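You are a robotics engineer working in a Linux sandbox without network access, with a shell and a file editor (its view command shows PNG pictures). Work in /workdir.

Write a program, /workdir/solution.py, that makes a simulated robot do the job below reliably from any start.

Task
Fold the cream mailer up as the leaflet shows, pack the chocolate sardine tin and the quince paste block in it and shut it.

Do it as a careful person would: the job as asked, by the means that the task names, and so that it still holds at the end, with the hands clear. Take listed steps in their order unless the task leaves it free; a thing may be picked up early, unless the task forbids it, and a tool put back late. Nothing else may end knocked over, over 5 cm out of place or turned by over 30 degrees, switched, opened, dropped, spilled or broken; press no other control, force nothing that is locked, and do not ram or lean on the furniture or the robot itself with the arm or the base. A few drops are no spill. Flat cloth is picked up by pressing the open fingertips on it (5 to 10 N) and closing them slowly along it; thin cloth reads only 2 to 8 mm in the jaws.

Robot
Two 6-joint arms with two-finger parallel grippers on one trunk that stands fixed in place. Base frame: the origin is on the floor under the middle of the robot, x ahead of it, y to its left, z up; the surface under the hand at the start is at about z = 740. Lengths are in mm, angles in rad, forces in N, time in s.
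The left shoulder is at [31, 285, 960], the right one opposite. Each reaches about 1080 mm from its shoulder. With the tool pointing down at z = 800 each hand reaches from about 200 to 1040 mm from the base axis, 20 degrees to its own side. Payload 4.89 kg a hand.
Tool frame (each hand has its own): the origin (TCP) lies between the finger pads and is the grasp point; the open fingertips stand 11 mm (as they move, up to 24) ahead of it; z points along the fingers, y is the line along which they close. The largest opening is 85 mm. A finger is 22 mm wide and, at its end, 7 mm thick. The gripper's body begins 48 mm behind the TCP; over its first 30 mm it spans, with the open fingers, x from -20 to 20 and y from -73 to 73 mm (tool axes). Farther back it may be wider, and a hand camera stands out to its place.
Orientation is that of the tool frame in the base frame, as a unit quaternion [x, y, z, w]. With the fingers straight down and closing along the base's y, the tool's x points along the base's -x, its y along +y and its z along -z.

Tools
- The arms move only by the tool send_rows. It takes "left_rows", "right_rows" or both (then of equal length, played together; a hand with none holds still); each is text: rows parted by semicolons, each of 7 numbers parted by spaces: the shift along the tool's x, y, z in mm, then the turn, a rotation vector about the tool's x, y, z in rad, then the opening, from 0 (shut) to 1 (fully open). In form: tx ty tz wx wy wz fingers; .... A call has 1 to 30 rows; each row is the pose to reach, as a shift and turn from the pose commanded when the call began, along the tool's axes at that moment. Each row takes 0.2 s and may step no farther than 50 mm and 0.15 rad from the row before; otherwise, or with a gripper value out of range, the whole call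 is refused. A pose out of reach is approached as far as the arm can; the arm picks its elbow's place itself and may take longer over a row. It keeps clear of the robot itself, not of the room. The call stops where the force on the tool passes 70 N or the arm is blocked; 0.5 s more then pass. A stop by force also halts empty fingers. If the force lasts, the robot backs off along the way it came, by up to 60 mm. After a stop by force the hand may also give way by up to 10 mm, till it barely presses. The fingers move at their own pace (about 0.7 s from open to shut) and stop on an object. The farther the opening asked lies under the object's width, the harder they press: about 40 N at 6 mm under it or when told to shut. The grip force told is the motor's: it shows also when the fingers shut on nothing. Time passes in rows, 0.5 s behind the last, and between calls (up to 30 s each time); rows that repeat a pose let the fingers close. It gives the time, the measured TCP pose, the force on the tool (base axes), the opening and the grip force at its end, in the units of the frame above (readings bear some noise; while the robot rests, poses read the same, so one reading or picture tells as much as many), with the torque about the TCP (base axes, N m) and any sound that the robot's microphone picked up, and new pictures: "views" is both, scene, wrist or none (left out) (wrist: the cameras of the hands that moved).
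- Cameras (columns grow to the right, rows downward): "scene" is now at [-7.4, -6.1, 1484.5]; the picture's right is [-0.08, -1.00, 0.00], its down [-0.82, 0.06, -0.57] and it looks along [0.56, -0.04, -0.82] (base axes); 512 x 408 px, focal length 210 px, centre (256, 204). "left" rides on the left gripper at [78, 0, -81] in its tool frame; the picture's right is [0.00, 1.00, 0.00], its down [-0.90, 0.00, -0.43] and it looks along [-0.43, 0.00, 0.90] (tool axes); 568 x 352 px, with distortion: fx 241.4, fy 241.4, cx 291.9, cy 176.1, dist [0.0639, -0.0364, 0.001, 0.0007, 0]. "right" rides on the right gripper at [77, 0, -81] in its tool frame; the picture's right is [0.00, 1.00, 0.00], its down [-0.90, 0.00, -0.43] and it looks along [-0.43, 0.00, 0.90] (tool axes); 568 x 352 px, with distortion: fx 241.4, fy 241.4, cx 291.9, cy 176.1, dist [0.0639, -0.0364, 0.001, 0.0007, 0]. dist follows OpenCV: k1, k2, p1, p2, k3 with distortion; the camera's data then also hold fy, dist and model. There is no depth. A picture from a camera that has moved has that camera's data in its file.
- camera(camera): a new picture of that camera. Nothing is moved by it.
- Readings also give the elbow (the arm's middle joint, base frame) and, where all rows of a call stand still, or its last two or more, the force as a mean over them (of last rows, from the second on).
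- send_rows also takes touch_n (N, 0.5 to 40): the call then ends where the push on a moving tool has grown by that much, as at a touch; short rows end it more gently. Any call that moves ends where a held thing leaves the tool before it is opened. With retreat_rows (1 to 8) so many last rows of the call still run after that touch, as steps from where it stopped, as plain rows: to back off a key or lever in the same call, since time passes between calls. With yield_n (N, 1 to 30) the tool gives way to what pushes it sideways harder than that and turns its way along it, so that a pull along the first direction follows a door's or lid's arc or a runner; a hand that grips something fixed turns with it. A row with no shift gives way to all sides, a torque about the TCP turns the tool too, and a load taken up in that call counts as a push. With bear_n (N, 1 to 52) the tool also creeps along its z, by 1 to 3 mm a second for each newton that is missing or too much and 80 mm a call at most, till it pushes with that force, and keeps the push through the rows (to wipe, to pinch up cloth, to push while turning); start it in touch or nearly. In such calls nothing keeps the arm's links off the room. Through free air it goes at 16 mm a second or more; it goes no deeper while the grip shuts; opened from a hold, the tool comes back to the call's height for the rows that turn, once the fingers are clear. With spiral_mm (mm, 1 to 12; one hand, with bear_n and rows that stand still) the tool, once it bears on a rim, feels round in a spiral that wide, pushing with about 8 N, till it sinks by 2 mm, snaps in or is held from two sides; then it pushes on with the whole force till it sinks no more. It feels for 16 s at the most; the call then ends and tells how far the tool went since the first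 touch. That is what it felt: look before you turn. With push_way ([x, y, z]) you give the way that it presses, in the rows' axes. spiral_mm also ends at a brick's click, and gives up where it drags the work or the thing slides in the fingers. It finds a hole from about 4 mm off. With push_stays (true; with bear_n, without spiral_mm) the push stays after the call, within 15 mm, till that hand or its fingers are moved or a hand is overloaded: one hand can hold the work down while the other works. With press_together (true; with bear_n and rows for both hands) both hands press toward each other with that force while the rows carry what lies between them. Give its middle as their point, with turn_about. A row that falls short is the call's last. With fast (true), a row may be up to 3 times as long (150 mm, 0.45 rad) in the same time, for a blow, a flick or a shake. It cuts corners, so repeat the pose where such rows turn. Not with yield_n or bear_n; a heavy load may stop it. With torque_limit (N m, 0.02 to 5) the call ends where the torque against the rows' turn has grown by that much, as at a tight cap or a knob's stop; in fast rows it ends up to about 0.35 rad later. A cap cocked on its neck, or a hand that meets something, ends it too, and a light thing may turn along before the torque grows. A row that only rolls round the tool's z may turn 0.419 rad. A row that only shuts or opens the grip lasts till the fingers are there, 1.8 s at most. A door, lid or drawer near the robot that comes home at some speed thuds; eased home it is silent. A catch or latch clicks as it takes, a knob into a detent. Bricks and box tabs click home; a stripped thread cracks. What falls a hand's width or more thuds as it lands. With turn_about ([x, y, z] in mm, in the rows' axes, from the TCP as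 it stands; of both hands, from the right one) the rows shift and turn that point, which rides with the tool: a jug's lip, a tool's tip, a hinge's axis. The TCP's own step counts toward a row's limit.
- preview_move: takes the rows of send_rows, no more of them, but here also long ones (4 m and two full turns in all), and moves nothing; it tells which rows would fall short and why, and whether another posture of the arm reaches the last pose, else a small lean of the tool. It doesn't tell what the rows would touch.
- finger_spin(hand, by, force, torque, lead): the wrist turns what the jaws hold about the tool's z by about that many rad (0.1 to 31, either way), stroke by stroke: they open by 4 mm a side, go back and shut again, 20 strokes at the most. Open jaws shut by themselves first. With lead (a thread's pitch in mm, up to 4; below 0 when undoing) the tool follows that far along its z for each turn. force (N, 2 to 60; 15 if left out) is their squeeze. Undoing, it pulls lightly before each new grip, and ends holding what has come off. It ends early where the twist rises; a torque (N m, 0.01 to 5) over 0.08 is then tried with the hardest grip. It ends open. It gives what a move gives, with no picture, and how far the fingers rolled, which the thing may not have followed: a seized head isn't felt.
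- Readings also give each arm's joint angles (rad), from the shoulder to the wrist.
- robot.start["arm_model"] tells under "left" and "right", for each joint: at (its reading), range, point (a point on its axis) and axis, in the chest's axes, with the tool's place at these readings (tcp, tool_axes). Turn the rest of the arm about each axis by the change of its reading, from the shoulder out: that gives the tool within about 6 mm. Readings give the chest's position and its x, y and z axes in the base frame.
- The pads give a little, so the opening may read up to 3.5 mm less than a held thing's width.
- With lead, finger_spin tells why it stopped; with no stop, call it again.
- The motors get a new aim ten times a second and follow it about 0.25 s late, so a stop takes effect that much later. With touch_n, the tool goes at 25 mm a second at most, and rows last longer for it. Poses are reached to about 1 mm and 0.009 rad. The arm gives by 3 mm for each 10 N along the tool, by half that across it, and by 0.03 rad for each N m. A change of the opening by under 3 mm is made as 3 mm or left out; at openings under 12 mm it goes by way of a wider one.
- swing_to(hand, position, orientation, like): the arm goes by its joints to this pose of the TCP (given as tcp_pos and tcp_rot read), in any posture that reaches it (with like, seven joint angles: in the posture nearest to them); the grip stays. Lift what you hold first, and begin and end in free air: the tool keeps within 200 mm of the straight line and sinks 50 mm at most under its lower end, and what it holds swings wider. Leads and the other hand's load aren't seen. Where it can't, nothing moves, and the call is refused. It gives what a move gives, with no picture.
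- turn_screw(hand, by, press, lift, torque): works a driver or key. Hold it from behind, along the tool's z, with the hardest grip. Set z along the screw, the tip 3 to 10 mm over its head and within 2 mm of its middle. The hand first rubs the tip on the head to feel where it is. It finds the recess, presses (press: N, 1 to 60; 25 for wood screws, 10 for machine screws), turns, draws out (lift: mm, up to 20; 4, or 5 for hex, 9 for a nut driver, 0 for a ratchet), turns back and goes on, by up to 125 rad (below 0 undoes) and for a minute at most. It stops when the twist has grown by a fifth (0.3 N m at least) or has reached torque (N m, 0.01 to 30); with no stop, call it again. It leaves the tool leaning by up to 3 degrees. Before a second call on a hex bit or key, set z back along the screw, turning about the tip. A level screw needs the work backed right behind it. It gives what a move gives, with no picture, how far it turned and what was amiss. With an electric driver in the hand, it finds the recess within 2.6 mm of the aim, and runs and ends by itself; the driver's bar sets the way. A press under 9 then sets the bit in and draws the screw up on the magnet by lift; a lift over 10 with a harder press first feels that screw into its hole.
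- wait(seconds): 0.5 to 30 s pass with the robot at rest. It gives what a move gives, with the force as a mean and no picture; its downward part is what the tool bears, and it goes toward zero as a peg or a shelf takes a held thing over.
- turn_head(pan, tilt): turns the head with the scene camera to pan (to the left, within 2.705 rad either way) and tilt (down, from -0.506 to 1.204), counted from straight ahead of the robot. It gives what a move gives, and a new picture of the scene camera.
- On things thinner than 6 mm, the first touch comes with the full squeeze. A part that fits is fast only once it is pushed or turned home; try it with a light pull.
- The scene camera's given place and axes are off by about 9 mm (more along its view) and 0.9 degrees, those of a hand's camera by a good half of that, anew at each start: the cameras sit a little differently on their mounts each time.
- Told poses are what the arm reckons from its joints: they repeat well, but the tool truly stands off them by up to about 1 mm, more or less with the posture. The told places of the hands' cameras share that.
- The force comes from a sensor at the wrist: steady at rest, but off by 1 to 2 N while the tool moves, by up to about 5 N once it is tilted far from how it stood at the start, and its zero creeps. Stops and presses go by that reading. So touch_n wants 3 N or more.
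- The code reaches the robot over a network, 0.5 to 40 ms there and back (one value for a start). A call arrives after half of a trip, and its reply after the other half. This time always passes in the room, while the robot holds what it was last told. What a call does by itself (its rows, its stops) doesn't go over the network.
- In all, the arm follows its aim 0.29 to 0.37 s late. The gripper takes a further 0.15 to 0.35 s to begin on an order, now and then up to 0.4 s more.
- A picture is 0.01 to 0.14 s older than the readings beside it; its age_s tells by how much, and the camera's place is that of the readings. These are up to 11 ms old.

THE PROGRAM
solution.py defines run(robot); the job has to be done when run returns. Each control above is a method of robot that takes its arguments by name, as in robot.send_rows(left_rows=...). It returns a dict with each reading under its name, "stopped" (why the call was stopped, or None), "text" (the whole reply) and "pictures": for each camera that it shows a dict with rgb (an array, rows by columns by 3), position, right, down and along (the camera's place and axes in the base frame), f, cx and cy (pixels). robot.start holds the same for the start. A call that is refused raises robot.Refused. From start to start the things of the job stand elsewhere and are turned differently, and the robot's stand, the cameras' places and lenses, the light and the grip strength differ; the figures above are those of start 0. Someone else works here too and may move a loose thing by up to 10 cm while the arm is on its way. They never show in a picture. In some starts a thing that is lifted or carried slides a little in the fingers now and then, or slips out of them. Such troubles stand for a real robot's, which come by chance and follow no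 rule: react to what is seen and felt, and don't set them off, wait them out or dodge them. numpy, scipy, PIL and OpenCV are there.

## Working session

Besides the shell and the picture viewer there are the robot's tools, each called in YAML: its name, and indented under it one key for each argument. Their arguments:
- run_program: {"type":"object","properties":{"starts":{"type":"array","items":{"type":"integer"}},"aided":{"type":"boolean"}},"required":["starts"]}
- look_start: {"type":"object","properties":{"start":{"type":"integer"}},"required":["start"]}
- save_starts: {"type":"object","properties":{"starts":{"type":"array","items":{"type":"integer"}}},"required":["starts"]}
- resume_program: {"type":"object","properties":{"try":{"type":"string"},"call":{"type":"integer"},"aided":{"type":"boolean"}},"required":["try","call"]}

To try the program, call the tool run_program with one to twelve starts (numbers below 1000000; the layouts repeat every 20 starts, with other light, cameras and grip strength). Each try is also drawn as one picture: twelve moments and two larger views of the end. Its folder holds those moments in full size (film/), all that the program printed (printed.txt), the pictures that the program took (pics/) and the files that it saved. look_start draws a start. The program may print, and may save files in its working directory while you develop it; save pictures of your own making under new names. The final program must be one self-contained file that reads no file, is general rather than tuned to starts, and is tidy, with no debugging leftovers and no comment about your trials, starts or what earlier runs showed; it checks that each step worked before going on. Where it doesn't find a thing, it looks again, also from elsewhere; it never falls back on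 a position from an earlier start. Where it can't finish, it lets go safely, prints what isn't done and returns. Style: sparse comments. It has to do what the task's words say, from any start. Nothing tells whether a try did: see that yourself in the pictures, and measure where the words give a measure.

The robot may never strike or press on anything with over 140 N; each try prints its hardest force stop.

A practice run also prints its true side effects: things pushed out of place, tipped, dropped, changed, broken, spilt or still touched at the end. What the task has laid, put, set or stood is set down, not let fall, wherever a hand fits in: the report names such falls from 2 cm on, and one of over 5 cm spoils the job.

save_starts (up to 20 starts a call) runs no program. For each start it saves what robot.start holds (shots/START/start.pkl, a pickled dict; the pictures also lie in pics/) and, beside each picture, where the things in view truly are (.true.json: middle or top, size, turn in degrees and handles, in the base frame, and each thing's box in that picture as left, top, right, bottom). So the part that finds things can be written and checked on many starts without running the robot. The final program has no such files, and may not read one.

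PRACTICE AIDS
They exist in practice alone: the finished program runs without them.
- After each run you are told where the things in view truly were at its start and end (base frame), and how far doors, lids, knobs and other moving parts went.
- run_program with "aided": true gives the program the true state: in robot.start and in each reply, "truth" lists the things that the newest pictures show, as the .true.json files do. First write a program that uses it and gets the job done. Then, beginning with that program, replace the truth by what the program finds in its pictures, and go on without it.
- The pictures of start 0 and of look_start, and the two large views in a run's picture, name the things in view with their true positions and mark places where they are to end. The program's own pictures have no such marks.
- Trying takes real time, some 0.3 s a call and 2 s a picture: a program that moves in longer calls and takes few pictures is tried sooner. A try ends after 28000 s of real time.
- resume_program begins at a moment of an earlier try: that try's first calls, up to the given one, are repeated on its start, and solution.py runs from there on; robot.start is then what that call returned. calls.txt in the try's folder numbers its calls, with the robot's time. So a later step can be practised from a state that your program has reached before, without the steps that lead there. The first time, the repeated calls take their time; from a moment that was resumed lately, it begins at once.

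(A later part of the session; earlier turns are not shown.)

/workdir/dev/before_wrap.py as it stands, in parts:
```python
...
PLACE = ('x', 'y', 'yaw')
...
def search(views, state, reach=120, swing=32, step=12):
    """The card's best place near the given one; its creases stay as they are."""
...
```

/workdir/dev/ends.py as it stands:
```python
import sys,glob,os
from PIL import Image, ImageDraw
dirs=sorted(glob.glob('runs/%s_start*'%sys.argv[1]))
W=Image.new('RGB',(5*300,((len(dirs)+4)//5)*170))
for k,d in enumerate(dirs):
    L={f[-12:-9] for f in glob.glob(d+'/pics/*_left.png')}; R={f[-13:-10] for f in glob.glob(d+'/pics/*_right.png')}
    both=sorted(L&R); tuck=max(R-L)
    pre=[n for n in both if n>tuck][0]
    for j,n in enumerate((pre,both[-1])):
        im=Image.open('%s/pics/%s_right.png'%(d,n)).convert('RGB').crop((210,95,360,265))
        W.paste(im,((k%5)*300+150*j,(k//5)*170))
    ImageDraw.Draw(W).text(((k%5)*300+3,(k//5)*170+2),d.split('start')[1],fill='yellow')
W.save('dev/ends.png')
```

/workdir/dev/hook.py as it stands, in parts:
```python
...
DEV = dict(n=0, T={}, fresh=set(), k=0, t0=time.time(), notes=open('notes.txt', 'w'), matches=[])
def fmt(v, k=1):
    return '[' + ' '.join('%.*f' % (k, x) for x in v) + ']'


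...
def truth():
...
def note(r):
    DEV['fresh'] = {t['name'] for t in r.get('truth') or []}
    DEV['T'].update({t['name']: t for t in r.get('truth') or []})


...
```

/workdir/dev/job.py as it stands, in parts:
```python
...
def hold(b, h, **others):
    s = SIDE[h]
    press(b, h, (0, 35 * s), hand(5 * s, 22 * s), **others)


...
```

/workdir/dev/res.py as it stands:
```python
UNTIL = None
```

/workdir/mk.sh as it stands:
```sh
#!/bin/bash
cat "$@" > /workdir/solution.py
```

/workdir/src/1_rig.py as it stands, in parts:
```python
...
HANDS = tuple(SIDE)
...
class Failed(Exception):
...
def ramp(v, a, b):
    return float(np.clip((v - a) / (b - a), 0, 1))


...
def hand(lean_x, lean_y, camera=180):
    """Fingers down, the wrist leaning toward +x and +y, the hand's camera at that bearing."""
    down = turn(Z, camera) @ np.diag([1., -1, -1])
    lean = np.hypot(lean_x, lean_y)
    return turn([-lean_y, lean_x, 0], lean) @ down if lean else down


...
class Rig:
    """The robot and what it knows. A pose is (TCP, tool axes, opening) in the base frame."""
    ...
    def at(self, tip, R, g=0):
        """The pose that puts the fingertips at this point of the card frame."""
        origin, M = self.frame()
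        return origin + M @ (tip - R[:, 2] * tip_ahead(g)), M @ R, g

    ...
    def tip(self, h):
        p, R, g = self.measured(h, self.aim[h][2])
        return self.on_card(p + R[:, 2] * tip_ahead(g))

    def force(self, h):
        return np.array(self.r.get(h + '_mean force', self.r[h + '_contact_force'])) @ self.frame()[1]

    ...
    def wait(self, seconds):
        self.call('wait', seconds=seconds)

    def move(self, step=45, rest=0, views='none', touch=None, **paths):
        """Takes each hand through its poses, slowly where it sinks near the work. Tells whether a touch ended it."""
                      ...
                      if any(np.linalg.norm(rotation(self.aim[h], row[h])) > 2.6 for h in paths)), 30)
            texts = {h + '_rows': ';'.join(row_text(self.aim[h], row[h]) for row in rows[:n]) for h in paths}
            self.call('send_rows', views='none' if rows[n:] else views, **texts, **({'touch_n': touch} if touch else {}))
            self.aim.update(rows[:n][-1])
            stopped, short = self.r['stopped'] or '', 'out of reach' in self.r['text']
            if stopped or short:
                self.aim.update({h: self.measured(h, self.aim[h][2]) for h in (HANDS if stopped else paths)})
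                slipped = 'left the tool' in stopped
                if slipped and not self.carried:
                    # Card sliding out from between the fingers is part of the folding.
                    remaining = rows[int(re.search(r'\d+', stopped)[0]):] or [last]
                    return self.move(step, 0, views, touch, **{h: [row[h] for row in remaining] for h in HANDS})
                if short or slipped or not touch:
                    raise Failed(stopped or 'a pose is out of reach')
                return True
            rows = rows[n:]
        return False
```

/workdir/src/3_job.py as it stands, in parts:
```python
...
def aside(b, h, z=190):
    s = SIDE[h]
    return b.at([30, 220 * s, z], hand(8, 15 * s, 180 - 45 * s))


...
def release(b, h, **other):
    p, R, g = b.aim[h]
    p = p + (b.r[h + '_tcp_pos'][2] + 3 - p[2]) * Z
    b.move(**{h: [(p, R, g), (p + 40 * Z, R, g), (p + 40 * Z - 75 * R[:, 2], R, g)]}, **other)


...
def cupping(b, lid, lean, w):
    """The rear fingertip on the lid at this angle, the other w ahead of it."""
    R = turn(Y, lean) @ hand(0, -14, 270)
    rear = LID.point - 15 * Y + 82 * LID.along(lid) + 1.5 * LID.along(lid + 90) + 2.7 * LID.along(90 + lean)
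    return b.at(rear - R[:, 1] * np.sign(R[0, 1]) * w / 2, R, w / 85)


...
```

```bash
cd /workdir && cat > dev/e30.py <<'E'


def run(robot):
    b = Rig(robot)
    note(b.r)
    b.state = {**b.state, **truth()}
    print({k: round(float(v), 1) for k, v in b.state.items() if k in PLACE or k in ('lid', 'tuck') or 'wing' in k}, DEV['T']['cream mailer']['tilt'])
    for h in HANDS:
        print(h, fmt(b.tip(h)), fmt(b.force(h)), b.r[h + '_opening'], b.r[h + '_grip_force'])
    b.state.update(x=390.3, y=214.5, yaw=2.0)
    b.aim['right'] = cupping(b, 45, -12, 32)
    for a in (41, 37, 34, 31, 28, 25, 22):
        if b.move(right=cupping(b, a, a - 57, 32), touch=12):
            break
E
./mk.sh src/*.py dev/res.py dev/hook.py dev/e30.py
```

```text
(no output)
```

resume_program:
  try: "072_start2001"
  call: 243
  aided: true

```text
start 2001: the program ran to its end; ended at 595 s after 7 calls; force stops 0; side effects: parcel lid is still touched; parcel flap is still touched; parcel left side is still touched; parcel left roll is still touched; picture: runs/076_start2001/film.png
truly, at the start (base frame, mm): cream mailer middle [444.0, 214.0, 741.0], turned -87.0 degrees; chocolate sardine tin middle [583.0, -130.0, 758.0], turned -12.0 degrees; cream mailer inside top [448.0, 214.0, 743.0], turned -87.0 degrees; quince paste block middle [571.0, -223.0, 758.0], turned -5.0 degrees; cream mailer left back ear middle [530.0, 335.0, 741.0], turned to 0.0 degrees (shut 90.0, open 0.0); cream mailer back wall middle [538.0, 219.0, 741.0], turned to -0.0 degrees (shut 90.0, open 0.0); cream mailer left lid wing middle [623.0, 332.0, 741.0], turned to 0.0 degrees (shut 90.0, open 0.0); order board middle [577.0, -177.0, 744.0], turned -8.0 degrees; cream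 mailer lid middle [629.0, 224.0, 741.0], turned to -0.0 degrees (shut 90.0, open 0.0); cream mailer left outer wall middle [437.0, 342.0, 741.0], turned to -0.0 degrees (shut 90.0, open 0.0); cream mailer left wall top middle [435.0, 379.0, 741.0], turned to 0.0 degrees (shut 90.0, open 0.0); cream mailer tuck flap middle [717.0, 229.0, 741.0], turned to -0.0 degrees (shut 90.0, open 0.0); cream mailer left inner wall middle [433.0, 417.0, 741.0], turned to 0.0 degrees (shut 90.0, open 0.0); cream mailer right back ear middle [543.0, 103.0, 741.0], turned to 0.0 degrees (shut 90.0, open 0.0); cream mailer right lid wing middle [635.0, 117.0, 741.0], turned to 0.0 degrees (shut 90.0, open 0.0); cream mailer left front ear middle [346.0, 325.0, 741.0], turned to -0.0 degrees (shut 90.0, open 0.0)
truly, at the end (base frame, mm): cream mailer middle [392.0, 214.0, 741.0], turned -88.0 degrees; chocolate sardine tin middle [387.0, 212.0, 774.0], turned 92.0 degrees; quince paste block middle [394.0, 215.0, 753.0], turned 2.0 degrees; cream mailer left wall top middle [389.0, 304.0, 810.0], turned to 93.8 degrees (shut 90.0, open 0.0); cream mailer left lid wing middle [387.0, 294.0, 809.0], turned to 94.1 degrees (shut 90.0, open 0.0); cream mailer tuck flap middle [346.0, 213.0, 823.0], turned to 112.2 degrees (shut 90.0, open 0.0); cream mailer left outer wall middle [389.0, 307.0, 776.0], turned to 90.2 degrees (shut 90.0, open 0.0); cream mailer left inner wall middle [389.0, 300.0, 776.0], turned to 85.6 degrees (shut 90.0, open 0.0); cream mailer lid middle [399.0, 214.0, 832.0], turned to 68.8 degrees (shut 90.0, open 0.0); cream mailer left back ear middle [422.0, 305.0, 775.0], turned to 89.8 degrees (shut 90.0, open 0.0); cream mailer front wall middle [333.0,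 212.0, 776.0], turned to 89.5 degrees (shut 90.0, open 0.0); cream mailer right lid wing middle [392.0, 133.0, 808.0], turned to 91.8 degrees (shut 90.0, open 0.0); cream mailer right wall top middle [395.0, 124.0, 810.0], turned to 93.0 degrees (shut 90.0, open 0.0); cream mailer right front ear middle [362.0, 123.0, 775.0], turned to 89.5 degrees (shut 90.0, open 0.0); cream mailer right inner wall middle [395.0, 128.0, 776.0], turned to 86.4 degrees (shut 90.0, open 0.0); cream mailer right outer wall middle [395.0, 121.0, 776.0], turned to 89.6 degrees (shut 90.0, open 0.0)
truly, parts that move: cream mailer left back ear turns from 90 (shut) to 0 (open) degrees: 0 at the start, -72.5 to 154.7 on the way, 89.8 at the end; cream mailer back wall turns from 90 (shut) to 0 (open) degrees: -0 at the start, -0 to 159.5 on the way, 90.9 at the end; cream mailer left lid wing turns from 90 (shut) to 0 (open) degrees: 0 at the start, 0 to 161.6 on the way, 94.1 at the end; cream mailer lid turns from 90 (shut) to 0 (open) degrees: -0 at the start, -69.4 to 68.8 on the way, 68.8 at the end; cream mailer left outer wall turns from 90 (shut) to 0 (open) degrees: -0 at the start, -0 to 90.4 on the way, 90.2 at the end; cream mailer left wall top turns from 90 (shut) to 0 (open) degrees: 0 at the start, 0 to 99.4 on the way, 93.8 at the end; cream mailer tuck flap turns from 90 (shut) to 0 (open) degrees: -0 at the start, -0.2 to 113.4 on the way, 112.2 at the end; cream mailer left inner wall turns from 90 (shut) to 0 (open) degrees: 0 at the start, 0 to 105.3 on the way, 85.6 at the end
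{'lid': 46.9, 'tuck': 111.5, 'left wing': 94.1, 'right wing': 91.8, 'x': 392.0, 'y': 214.0, 'yaw': 1.9} 0
left [-5.4 98.4 68.3] [-2.9 0.5 29.6] 0.0 29.9
right [-17.2 -14.5 130.8] [-2.5 1.8 2.8] 32.8 2.9
```

```bash
cd /workdir && cut -c1-170 runs/076_start2001/notes.txt
```

```text
#1 590s run:1450 R[-19.2 -14.9 125.2] w33 F[-1 2 2] M[1.7 -0.5 -0.1] t0 
#2 591s run:1450 R[-23.0 -14.9 119.2] w33 F[-2 2 3] M[1.7 -0.5 -0.1] t0 lid=55 rfe=90
#3 592s run:1450 R[-25.4 -15.0 115.2] w33 F[-1 2 2] M[1.7 -0.5 -0.1] t0 lid=57 rfe=90
#4 593s run:1450 R[-27.4 -15.2 110.6] w33 F[-2 2 3] M[1.7 -0.5 -0.1] t0 lid=60 rfe=90
#5 594s run:1450 R[-29.2 -15.1 106.5] w32 F[-1 2 3] M[1.7 -0.5 -0.1] t0 lid=63 rfe=90
#6 595s run:1450 R[-31.2 -15.1 101.5] w33 F[-0 2 3] M[1.7 -0.5 -0.1] t0 lid=66 rfe=90
#7 595s run:1450 R[-32.6 -15.0 96.8] w32 F[-1 3 3] M[1.7 -0.5 -0.1] t0 lid=69 rfe=90
```

```bash
cd /workdir && cat > dev/e30.py <<'E'


def run(robot):
    b = Rig(robot)
    note(b.r)
    b.state = {**b.state, **truth()}
    print({k: round(float(v), 1) for k, v in b.state.items() if k in PLACE or k in ('lid', 'tuck') or 'wing' in k}, DEV['T']['cream mailer']['tilt'])
    for h in HANDS:
        print(h, fmt(b.tip(h)), fmt(b.force(h)), b.r[h + '_opening'], b.r[h + '_grip_force'])
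    print(b.r['stopped'])
E
./mk.sh src/*.py dev/res.py dev/hook.py dev/e30.py
```

```text
(no output)
```

resume_program:
  try: "072_start2001"
  call: 245
  aided: true

```text
start 2001: the program ran to its end; ended at 593 s after 0 calls; force stops 0; side effects: parcel lid is still touched; parcel flap is still touched; parcel left roll is still touched; picture: runs/077_start2001/film.png
truly, at the start (base frame, mm): cream mailer middle [444.0, 214.0, 741.0], turned -87.0 degrees; chocolate sardine tin middle [583.0, -130.0, 758.0], turned -12.0 degrees; cream mailer inside top [448.0, 214.0, 743.0], turned -87.0 degrees; quince paste block middle [571.0, -223.0, 758.0], turned -5.0 degrees; cream mailer left back ear middle [530.0, 335.0, 741.0], turned to 0.0 degrees (shut 90.0, open 0.0); cream mailer back wall middle [538.0, 219.0, 741.0], turned to -0.0 degrees (shut 90.0, open 0.0); cream mailer left lid wing middle [623.0, 332.0, 741.0], turned to 0.0 degrees (shut 90.0, open 0.0); order board middle [577.0, -177.0, 744.0], turned -8.0 degrees; cream mailer lid middle [629.0, 224.0, 741.0], turned to -0.0 degrees (shut 90.0, open 0.0); cream mailer left outer wall middle [437.0, 342.0, 741.0], turned to -0.0 degrees (shut 90.0, open 0.0); cream mailer left wall top middle [435.0, 379.0, 741.0], turned to 0.0 degrees (shut 90.0, open 0.0); cream mailer tuck flap middle [717.0, 229.0, 741.0], turned to -0.0 degrees (shut 90.0, open 0.0); cream mailer left inner wall middle [433.0, 417.0, 741.0], turned to 0.0 degrees (shut 90.0, open 0.0); cream mailer right back ear middle [543.0, 103.0, 741.0], turned to 0.0 degrees (shut 90.0, open 0.0); cream mailer right lid wing middle [635.0, 117.0, 741.0], turned to 0.0 degrees (shut 90.0, open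 0.0); cream mailer left front ear middle [346.0, 325.0, 741.0], turned to -0.0 degrees (shut 90.0, open 0.0)
truly, at the end (base frame, mm): cream mailer middle [393.0, 214.0, 741.0], turned -88.0 degrees; chocolate sardine tin middle [388.0, 211.0, 774.0], turned 92.0 degrees; quince paste block middle [395.0, 214.0, 753.0], turned 2.0 degrees; cream mailer left wall top middle [390.0, 304.0, 810.0], turned to 93.8 degrees (shut 90.0, open 0.0); cream mailer left lid wing middle [387.0, 294.0, 811.0], turned to 94.1 degrees (shut 90.0, open 0.0); cream mailer tuck flap middle [346.0, 212.0, 828.0], turned to 109.8 degrees (shut 90.0, open 0.0); cream mailer left outer wall middle [390.0, 307.0, 776.0], turned to 89.8 degrees (shut 90.0, open 0.0); cream mailer lid middle [401.0, 214.0, 835.0], turned to 65.5 degrees (shut 90.0, open 0.0); cream mailer front wall middle [334.0, 212.0, 776.0], turned to 89.5 degrees (shut 90.0, open 0.0); cream mailer right lid wing middle [393.0, 133.0, 811.0], turned to 91.8 degrees (shut 90.0, open 0.0); cream mailer right wall top middle [397.0, 124.0, 810.0], turned to 93.0 degrees (shut 90.0, open 0.0); cream mailer right front ear middle [364.0, 123.0, 775.0], turned to 89.5 degrees (shut 90.0, open 0.0); cream mailer right inner wall middle [396.0, 128.0, 776.0], turned to 86.4 degrees (shut 90.0, open 0.0); cream mailer right outer wall middle [397.0, 121.0, 776.0], turned to 89.6 degrees (shut 90.0, open 0.0); cream mailer back wall middle [453.0, 216.0, 776.0], turned to 89.6 degrees (shut 90.0, open 0.0); checked napkin middle [442.0, 733.0, 758.0], its own corners [[519.0, 796.0, 741.0], [448.0, 740.0, 741.0], [491.0, 627.0, 741.0], [332.0, 781.0, 741.0]], 29% lying open
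truly, parts that move: cream mailer left back ear turns from 90 (shut) to 0 (open) degrees: 0 at the start, 0 to 0 on the way, 0 at the end; cream mailer back wall turns from 90 (shut) to 0 (open) degrees: -0 at the start, -0 to 89.6 on the way, 89.6 at the end; cream mailer left lid wing turns from 90 (shut) to 0 (open) degrees: 0 at the start, 0 to 94.1 on the way, 94.1 at the end; cream mailer lid turns from 90 (shut) to 0 (open) degrees: -0 at the start, -0 to 65.5 on the way, 65.5 at the end; cream mailer left outer wall turns from 90 (shut) to 0 (open) degrees: -0 at the start, -0 to 90.2 on the way, 89.8 at the end; cream mailer left wall top turns from 90 (shut) to 0 (open) degrees: 0 at the start, 0 to 93.8 on the way, 93.8 at the end; cream mailer tuck flap turns from 90 (shut) to 0 (open) degrees: -0 at the start, -0 to 111.5 on the way, 109.8 at the end; cream mailer left inner wall turns from 90 (shut) to 0 (open) degrees: 0 at the start, 0 to 85.6 on the way, 85.6 at the end
{'lid': 65.5, 'tuck': 109.8, 'left wing': 94.1, 'right wing': 91.8, 'x': 393.2, 'y': 214.0, 'yaw': 2.1} 0
left [-5.8 98.5 68.9] [0.1 0.5 2.9] 0.0 29.9
right [-34.6 -14.7 101.6] [0.7 1.4 1.6] 33.2 2.7
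stopped in row 1 (left hand): the force on the tool changed by as much as was asked; the commanded pose now lies on the row's line, as far along as the tool got
```

```bash
cd /workdir && python3 - <<'E'
s=open('src/1_rig.py').read()
old=s[s.index("                if slipped and not self.carried:"):s.index("            rows = rows[n:]")]
new='''                if short or (self.carried if slipped else not touch):
                    raise Failed(stopped or 'a pose is out of reach')
                # A stop also slackens the other hand's hold.
                for h in set(HANDS) - set(paths):
                    self.move(**{h: last[h]})
                if not slipped:
                    return True
                # Card sliding out from between the fingers is part of the folding.
                remaining = rows[int(re.search(r'\\d+', stopped)[0]):] or [last]
                return self.move(step, 0, views, touch, **{h: [row[h] for row in remaining] for h in paths})
'''
open('src/1_rig.py','w').write(s.replace(old,new))
E
sed -n '/while rows:/,$p' src/1_rig.py
cat > dev/e30.py <<'E'


def run(robot):
    b = Rig(robot)
    note(b.r)
    b.state = {**b.state, **truth()}
    b.state.update(x=390.3, y=214.5, yaw=2.0)
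    b.aim['right'] = cupping(b, 45, -12, 32)
    b.aim['left'] = b.at([-5, 97.5, 59.5], hand(0, 25, 90))
    pose = partial(cupping, b)
    for w, t in ((32, 0.8), (28, 12), (24, 12)):
        b.move(right=pose(45, -12, w), rest=3)
        if not b.move(right=[pose(a, a - 57, w) for a in (41, 37, 34, 31, 28, 25, 22)], touch=t) and t > 1:
            b.move(right=[pose(22 - 8 * k, -35 + 47 * k, w + (40 - w) * ramp(k, 0, 0.4)) for k in np.linspace(0.1, 1, 7)], rest=1)
            break
    b.move(right=[cupping(b, a, 12, 40) for a in (10, 6, 3, 1, 0, -1, -2, -3, -4)], rest=2)
    b.wait(5)
    b.move(right=[cupping(b, a, 12, 40) for a in (0, 5, 10, 15)] + [aside(b, 'right')])
    release(b, 'left')
E
./mk.sh src/*.py dev/res.py dev/hook.py dev/e30.py
```

```text
        while rows:
            n = next((i for i, row in enumerate(rows[:30])
                      if any(np.linalg.norm(rotation(self.aim[h], row[h])) > 2.6 for h in paths)), 30)
            texts = {h + '_rows': ';'.join(row_text(self.aim[h], row[h]) for row in rows[:n]) for h in paths}
            self.call('send_rows', views='none' if rows[n:] else views, **texts, **({'touch_n': touch} if touch else {}))
            self.aim.update(rows[:n][-1])
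            stopped, short = self.r['stopped'] or '', 'out of reach' in self.r['text']
            if stopped or short:
                self.aim.update({h: self.measured(h, self.aim[h][2]) for h in (HANDS if stopped else paths)})
                slipped = 'left the tool' in stopped
                if short or (self.carried if slipped else not touch):
                    raise Failed(stopped or 'a pose is out of reach')
                # A stop also slackens the other hand's hold.
                for h in set(HANDS) - set(paths):
                    self.move(**{h: last[h]})
                if not slipped:
                    return True
                # Card sliding out from between the fingers is part of the folding.
                remaining = rows[int(re.search(r'\d+', stopped)[0]):] or [last]
                return self.move(step, 0, views, touch, **{h: [row[h] for row in remaining] for h in paths})
            rows = rows[n:]
        return False
```

resume_program:
  try: "072_start2001"
  call: 243
  aided: true

```text
start 2001: the program ran to its end; ended at 612 s after 10 calls; force stops 0; side effects: none; picture: runs/078_start2001/film.png
truly, at the start (base frame, mm): cream mailer middle [444.0, 214.0, 741.0], turned -87.0 degrees; chocolate sardine tin middle [583.0, -130.0, 758.0], turned -12.0 degrees; cream mailer inside top [448.0, 214.0, 743.0], turned -87.0 degrees; quince paste block middle [571.0, -223.0, 758.0], turned -5.0 degrees; cream mailer left back ear middle [530.0, 335.0, 741.0], turned to 0.0 degrees (shut 90.0, open 0.0); cream mailer back wall middle [538.0, 219.0, 741.0], turned to -0.0 degrees (shut 90.0, open 0.0); cream mailer left lid wing middle [623.0, 332.0, 741.0], turned to 0.0 degrees (shut 90.0, open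 0.0); order board middle [577.0, -177.0, 744.0], turned -8.0 degrees; cream mailer lid middle [629.0, 224.0, 741.0], turned to -0.0 degrees (shut 90.0, open 0.0); cream mailer left outer wall middle [437.0, 342.0, 741.0], turned to -0.0 degrees (shut 90.0, open 0.0); cream mailer left wall top middle [435.0, 379.0, 741.0], turned to 0.0 degrees (shut 90.0, open 0.0); cream mailer tuck flap middle [717.0, 229.0, 741.0], turned to -0.0 degrees (shut 90.0, open 0.0); cream mailer left inner wall middle [433.0, 417.0, 741.0], turned to 0.0 degrees (shut 90.0, open 0.0); cream mailer right back ear middle [543.0, 103.0, 741.0], turned to 0.0 degrees (shut 90.0, open 0.0); cream mailer right lid wing middle [635.0, 117.0, 741.0], turned to 0.0 degrees (shut 90.0, open 0.0); cream mailer left front ear middle [346.0, 325.0, 741.0], turned to -0.0 degrees (shut 90.0, open 0.0)
truly, at the end (base frame, mm): cream mailer middle [394.0, 214.0, 741.0], turned -88.0 degrees; cream mailer left wall top middle [391.0, 304.0, 810.0], turned to 93.8 degrees (shut 90.0, open 0.0); cream mailer left lid wing middle [392.0, 294.0, 783.0], turned to 94.1 degrees (shut 90.0, open 0.0); cream mailer left outer wall middle [391.0, 307.0, 776.0], turned to 89.6 degrees (shut 90.0, open 0.0); cream mailer left inner wall middle [391.0, 300.0, 776.0], turned to 85.6 degrees (shut 90.0, open 0.0); cream mailer lid middle [394.0, 214.0, 808.0], turned to 91.2 degrees (shut 90.0, open 0.0); cream mailer right wall top middle [397.0, 124.0, 810.0], turned to 93.0 degrees (shut 90.0, open 0.0); cream mailer tuck flap middle [338.0, 212.0, 775.0], turned to 88.4 degrees (shut 90.0, open 0.0); cream mailer front wall middle [335.0, 212.0, 776.0], turned to 89.3 degrees (shut 90.0, open 0.0); cream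 mailer right outer wall middle [398.0, 120.0, 776.0], turned to 89.6 degrees (shut 90.0, open 0.0); cream mailer right lid wing middle [398.0, 133.0, 782.0], turned to 91.8 degrees (shut 90.0, open 0.0); cream mailer back wall middle [452.0, 216.0, 776.0], turned to 91.1 degrees (shut 90.0, open 0.0); order board middle [577.0, -177.0, 744.0], turned -8.0 degrees; checked napkin middle [442.0, 733.0, 758.0], its own corners [[519.0, 796.0, 741.0], [448.0, 740.0, 741.0], [491.0, 627.0, 741.0], [332.0, 781.0, 741.0]], 29% lying open
truly, parts that move: cream mailer left back ear turns from 90 (shut) to 0 (open) degrees: 0 at the start, 0 to 0 on the way, 0 at the end; cream mailer back wall turns from 90 (shut) to 0 (open) degrees: -0 at the start, -0 to 91.1 on the way, 91.1 at the end; cream mailer left lid wing turns from 90 (shut) to 0 (open) degrees: 0 at the start, 0 to 94.1 on the way, 94.1 at the end; cream mailer lid turns from 90 (shut) to 0 (open) degrees: -0 at the start, -0 to 91.2 on the way, 91.2 at the end; cream mailer left outer wall turns from 90 (shut) to 0 (open) degrees: -0 at the start, -0 to 90.2 on the way, 89.6 at the end; cream mailer left wall top turns from 90 (shut) to 0 (open) degrees: 0 at the start, 0 to 93.8 on the way, 93.8 at the end; cream mailer tuck flap turns from 90 (shut) to 0 (open) degrees: -0 at the start, -0 to 120.4 on the way, 88.4 at the end; cream mailer left inner wall turns from 90 (shut) to 0 (open) degrees: 0 at the start, 0 to 85.6 on the way, 85.6 at the end
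```

```bash
cd /workdir && cut -c1-175 runs/078_start2001/notes.txt | sed 's/ rfe=90//'
```

```text
#1 591s run:1452 R[-15.5 -15.0 130.7] w33 F[-2 2 3] M[1.7 -0.5 -0.1] t0 
#2 592s run:1453 R[-17.2 -15.6 127.6] w33 F[-1 1 2] M[3.7 -0.5 -0.1] t0  | stopped in row 2 (right hand): the force on the tool changed by as much as was asked; the 
#3 593s run:1453 L[-3.1 97.9 68.4] w0 F[-0 1 33] M[3.7 -0.5 -0.1] t0 
#4 594s run:1452 R[-12.2 -15.4 129.7] w28 F[-3 -0 4] M[3.7 -0.5 -0.1] t0 tuck=120
#5 596s run:1453 R[-29.2 -15.2 96.7] w28 F[-1 1 3] M[3.9 -0.5 0.1] t0 lid=70 tuck=120
#6 600s run:1454 R[-38.3 -14.6 97.4] w40 F[-2 1 -2] M[3.9 -0.5 0.1] t0 lid=76 tuck=101
#7 602s run:1456 R[-39.4 -14.9 74.7] w41 F[-0 2 6] M[3.9 -0.5 0.1] t0 lid=91 tuck=88
#8 608s run:1457  M[3.9 -0.5 0.1] t0 lid=91 tuck=88
#9 611s run:1458 R[30.3 -219.2 189.9] w0 F[-1 2 -2] M[3.9 -0.5 0.1] t0 lid=91 tuck=88
#10 612s release:661 L[-4.8 128.6 177.4] w0 F[0 -0 0] M[3.9 -0.5 0.1] t0 lid=91 tuck=88
```

```bash
cd /workdir && ./mk.sh src/*.py dev/res.py dev/hook.py && python3 -c "import ast;ast.parse(open('solution.py').read())"
```

```text
(no output)
```

run_program:
  starts: [2030,2038]
  aided: true

```text
start 2030: the program ran to its end; ended at 627 s after 257 calls; force stops 0; side effects: none; picture: runs/079_start2030/film.png
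truly, at the start (base frame, mm): cream mailer middle [426.0, 219.0, 741.0], turned -70.0 degrees; chocolate sardine tin middle [570.0, -73.0, 758.0], turned 35.0 degrees; cream mailer inside top [430.0, 220.0, 743.0], turned -70.0 degrees; quince paste block middle [630.0, -145.0, 758.0], turned 42.0 degrees; order board middle [600.0, -109.0, 744.0], turned 39.0 degrees; cream mailer left lid wing middle [565.0, 383.0, 741.0], turned to 0.0 degrees (shut 90.0, open 0.0); cream mailer right inner wall middle [494.0, 28.0, 741.0], turned to 0.0 degrees (shut 90.0, open 0.0); cream mailer tuck flap middle [684.0, 311.0, 741.0], turned to -0.0 degrees (shut 90.0, open 0.0); cream mailer lid middle [601.0, 281.0, 741.0], turned to -0.0 degrees (shut 90.0, open 0.0); cream mailer right wall top middle [482.0, 63.0, 741.0], turned to 0.0 degrees (shut 90.0, open 0.0); leaflet middle [865.0, 282.0, 873.0], turned -90.0 degrees; cream mailer left back ear middle [474.0, 360.0, 741.0], turned to 0.0 degrees (shut 90.0, open 0.0); cream mailer right outer wall middle [469.0, 98.0, 741.0], turned to -0.0 degrees (shut 90.0, open 0.0); cream mailer back wall middle [515.0, 250.0, 741.0], turned to -0.0 degrees (shut 90.0, open 0.0); cream mailer right back ear middle [552.0, 140.0, 741.0], turned to 0.0 degrees (shut 90.0, open 0.0); cream mailer right front ear middle [378.0, 79.0, 741.0], turned to -0.0 degrees (shut 90.0, open 0.0)
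truly, at the end (base frame, mm): cream mailer right wall top middle [391.0, 135.0, 810.0], turned to 93.4 degrees (shut 90.0, open 0.0); cream mailer left wall top middle [379.0, 315.0, 810.0], turned to 93.1 degrees (shut 90.0, open 0.0); cream mailer right lid wing middle [391.0, 145.0, 783.0], turned to 93.9 degrees (shut 90.0, open 0.0); cream mailer left lid wing middle [381.0, 305.0, 783.0], turned to 93.2 degrees (shut 90.0, open 0.0); cream mailer right outer wall middle [391.0, 132.0, 776.0], turned to 89.6 degrees (shut 90.0, open 0.0); cream mailer left outer wall middle [379.0, 318.0, 776.0], turned to 89.6 degrees (shut 90.0, open 0.0); cream mailer right inner wall middle [390.0, 139.0, 776.0], turned to 86.0 degrees (shut 90.0, open 0.0); cream mailer left inner wall middle [379.0, 311.0, 776.0], turned to 86.3 degrees (shut 90.0, open 0.0); cream mailer lid middle [385.0, 225.0, 808.0], turned to 91.3 degrees (shut 90.0, open 0.0); cream mailer front wall middle [326.0, 221.0, 776.0], turned to 89.4 degrees (shut 90.0, open 0.0); cream mailer tuck flap middle [329.0, 221.0, 775.0], turned to 88.3 degrees (shut 90.0, open 0.0); cream mailer back wall middle [443.0, 229.0, 776.0], turned to 91.0 degrees (shut 90.0, open 0.0); order board middle [600.0, -109.0, 744.0], turned 39.0 degrees
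truly, parts that move: cream mailer left lid wing turns from 90 (shut) to 0 (open) degrees: 0 at the start, 0 to 160 on the way, 93.2 at the end; cream mailer right inner wall turns from 90 (shut) to 0 (open) degrees: 0 at the start, 0 to 105 on the way, 86 at the end; cream mailer tuck flap turns from 90 (shut) to 0 (open) degrees: -0 at the start, -0.3 to 115.4 on the way, 88.3 at the end; cream mailer lid turns from 90 (shut) to 0 (open) degrees: -0 at the start, -70.5 to 91.3 on the way, 91.3 at the end; cream mailer right wall top turns from 90 (shut) to 0 (open) degrees: 0 at the start, 0 to 99.4 on the way, 93.4 at the end; cream mailer left back ear turns from 90 (shut) to 0 (open) degrees: 0 at the start, -73.5 to 151.4 on the way, 89.5 at the end; cream mailer right outer wall turns from 90 (shut) to 0 (open) degrees: -0 at the start, -0 to 90.4 on the way, 89.6 at the end; cream mailer back wall turns from 90 (shut) to 0 (open) degrees: -0 at the start, -0 to 159.8 on the way, 91 at the end
L1 #3 11s survey [427 219 19] edge 286/-0.5 m[0.77]  err[0.7 0.4 -0.4]
real 1370

start 2038: the program ran to its end; ended at 615 s after 248 calls; force stops 0; side effects: none; picture: runs/079_start2038/film.png
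truly, at the start (base frame, mm): cream mailer middle [386.0, 123.0, 741.0], turned -115.0 degrees; chocolate sardine tin middle [487.0, -319.0, 758.0], turned -155.0 degrees; cream mailer inside top [389.0, 121.0, 743.0], turned -115.0 degrees; quince paste block middle [441.0, -237.0, 758.0], turned -148.0 degrees; leaflet middle [811.0, 121.0, 873.0], turned -88.0 degrees; order board middle [464.0, -278.0, 744.0], turned -151.0 degrees; cream mailer left lid wing middle [600.0, 142.0, 741.0], turned to 0.0 degrees (shut 90.0, open 0.0); cream mailer left back ear middle [519.0, 189.0, 741.0], turned to 0.0 degrees (shut 90.0, open 0.0); cream mailer left inner wall middle [472.0, 307.0, 741.0], turned to 0.0 degrees (shut 90.0, open 0.0); cream mailer left wall top middle [456.0, 273.0, 741.0], turned to 0.0 degrees (shut 90.0, open 0.0); cream mailer left outer wall middle [440.0, 239.0, 741.0], turned to -0.0 degrees (shut 90.0, open 0.0); cream mailer lid middle [554.0, 44.0, 741.0], turned to -0.0 degrees (shut 90.0, open 0.0); cream mailer tuck flap middle [633.0, 7.0, 741.0], turned to -0.0 degrees (shut 90.0, open 0.0); cream mailer right lid wing middle [508.0, -53.0, 741.0], turned to 0.0 degrees (shut 90.0, open 0.0); cream mailer back wall middle [470.0, 83.0, 741.0], turned to -0.0 degrees (shut 90.0, open 0.0); cream mailer left front ear middle [352.0, 268.0, 741.0], turned to -0.0 degrees (shut 90.0, open 0.0)
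truly, at the end (base frame, mm): cream mailer right wall top middle [332.0, 27.0, 810.0], turned to 92.9 degrees (shut 90.0, open 0.0); cream mailer left wall top middle [337.0, 208.0, 810.0], turned to 94.0 degrees (shut 90.0, open 0.0); cream mailer right lid wing middle [333.0, 37.0, 782.0], turned to 92.6 degrees (shut 90.0, open 0.0); cream mailer left lid wing middle [338.0, 198.0, 783.0], turned to 92.5 degrees (shut 90.0, open 0.0); cream mailer right outer wall middle [332.0, 24.0, 776.0], turned to 89.6 degrees (shut 90.0, open 0.0); cream mailer left outer wall middle [337.0, 211.0, 776.0], turned to 89.6 degrees (shut 90.0, open 0.0); cream mailer right inner wall middle [332.0, 31.0, 776.0], turned to 86.5 degrees (shut 90.0, open 0.0); cream mailer left inner wall middle [337.0, 204.0, 776.0], turned to 85.4 degrees (shut 90.0, open 0.0); cream mailer lid middle [335.0, 117.0, 808.0], turned to 91.3 degrees (shut 90.0, open 0.0); cream mailer front wall middle [275.0, 119.0, 776.0], turned to 89.4 degrees (shut 90.0, open 0.0); cream mailer tuck flap middle [278.0, 119.0, 775.0], turned to 88.3 degrees (shut 90.0, open 0.0); cream mailer back wall middle [393.0, 116.0, 776.0], turned to 91.0 degrees (shut 90.0, open 0.0); order board middle [464.0, -278.0, 744.0], turned -151.0 degrees
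truly, parts that move: cream mailer left lid wing turns from 90 (shut) to 0 (open) degrees: 0 at the start, 0 to 159 on the way, 92.5 at the end; cream mailer left back ear turns from 90 (shut) to 0 (open) degrees: 0 at the start, -73 to 152.4 on the way, 89.5 at the end; cream mailer left inner wall turns from 90 (shut) to 0 (open) degrees: 0 at the start, 0 to 104.9 on the way, 85.4 at the end; cream mailer left wall top turns from 90 (shut) to 0 (open) degrees: 0 at the start, 0 to 99.4 on the way, 94 at the end; cream mailer left outer wall turns from 90 (shut) to 0 (open) degrees: -0 at the start, -0 to 90.4 on the way, 89.6 at the end; cream mailer lid turns from 90 (shut) to 0 (open) degrees: -0 at the start, -69.1 to 91.3 on the way, 91.3 at the end; cream mailer tuck flap turns from 90 (shut) to 0 (open) degrees: -0 at the start, -0.8 to 115.2 on the way, 88.3 at the end; cream mailer right lid wing turns from 90 (shut) to 0 (open) degrees: 0 at the start, 0 to 159.1 on the way, 92.6 at the end
L1 #3 11s survey [385 123 -25] edge 232/-0.5 m[0.75]  err[-0.5 -0.6 -0.1]
real 1328
```

```bash
cd /workdir && for s in 2030 2038; do grep -E "^L[789] " runs/079_start$s/notes.txt; grep -A2 "stopped" runs/079_start$s/notes.txt | cut -c1-75 | head -16; done
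```

```text
L7 #105 282s bend-side-flaps m[0.73] lo=15 ro=15 err[0.1 0.5 -0.5]
L8 #116 311s set-walls-upright m[0.72] back=92 lid=-16 err[-0.0 0.3 -0.5]
L9 #145 367s roll-left-wall m[0.72]  err[-0.1 -0.4 0.2]
#154 394s roll_over:986 R[-0.8 -70.5 33.9] w49 F[-0 1 2] M[0.5 -0.7 -0.4] t
#155 395s roll_over:986 L[-2.5 98.5 68.3] w0 F[3 1 34] M[0.5 -0.7 -0.4] t0 
#156 396s roll_over:986 R[-0.5 -70.7 33.0] w49 F[0 1 2] M[0.5 -0.5 -0.3] t0
--
#185 454s set_down:1088 R[2.8 0.5 8.8] w55 F[1 1 1] M[0.2 -0.9 -0.1] t0  | 
#186 455s set_down:1088 L[-10.0 140.0 300.3] w85 F[0 0 -0] M[0.2 -0.9 -0.1]
#187 456s set_down:1089 R[2.8 0.5 11.6] w63 F[1 1 1] M[0.2 -0.9 -0.1] t0 
--
#198 484s set_down:1088 R[-4.9 -0.7 30.0] w58 F[1 1 1] M[0.2 -0.4 -0.2] t0 
#199 485s set_down:1088 L[-9.8 140.6 300.2] w85 F[0 -0 -0] M[0.2 -0.4 -0.2]
#200 486s set_down:1089 R[-5.0 -0.7 33.1] w66 F[1 1 1] M[0.2 -0.4 -0.2] t0 
L7 #96 270s bend-side-flaps m[0.75] lo=15 ro=15 err[-1.1 -0.0 -0.2]
L8 #107 300s set-walls-upright m[0.74] back=91 lid=-15 err[-0.7 -0.6 -0.3]
L9 #135 354s roll-left-wall m[0.72]  err[-1.1 -1.0 -0.2]
#144 382s roll_over:986 R[-0.6 -71.0 32.5] w49 F[0 -0 2] M[1.7 0.6 -0.2] t0
#145 382s roll_over:986 L[-4.4 97.5 69.0] w0 F[-6 2 34] M[1.7 0.4 -0.1] t0 
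#146 383s roll_over:986 R[-0.1 -70.1 32.5] w48 F[-0 -0 2] M[1.7 0.4 -0.1] t
--
#176 442s set_down:1088 R[2.6 0.6 9.2] w55 F[0 0 0] M[0.8 0.1 -0.3] t0 li=8
#177 443s set_down:1088 L[-10.8 139.4 299.5] w85 F[0 0 0] M[0.8 0.1 -0.3] t
#178 445s set_down:1089 R[2.6 0.5 12.0] w64 F[0 0 0] M[0.8 0.1 -0.3] t0 li=
--
#189 473s set_down:1088 R[-5.2 -2.5 33.4] w58 F[-0 1 1] M[0.9 0.5 -0.3] t0 
#190 474s set_down:1088 L[-9.7 140.9 300.2] w85 F[-0 1 1] M[0.9 0.5 -0.3] t
#191 475s set_down:1089 R[-5.3 -3.2 36.6] w66 F[-0 0 0] M[0.9 0.5 -0.3] t0 
```

```bash
cd /workdir && ./mk.sh src/*.py && cp solution.py dev/final_candidate4.py && python3 -c "import solution" && grep -cE "pickle|truth|DEV|[^_]open\(" solution.py; md5sum solution.py
```

```text
0
430c5d0e73c128a561253179193f4977  solution.py
```

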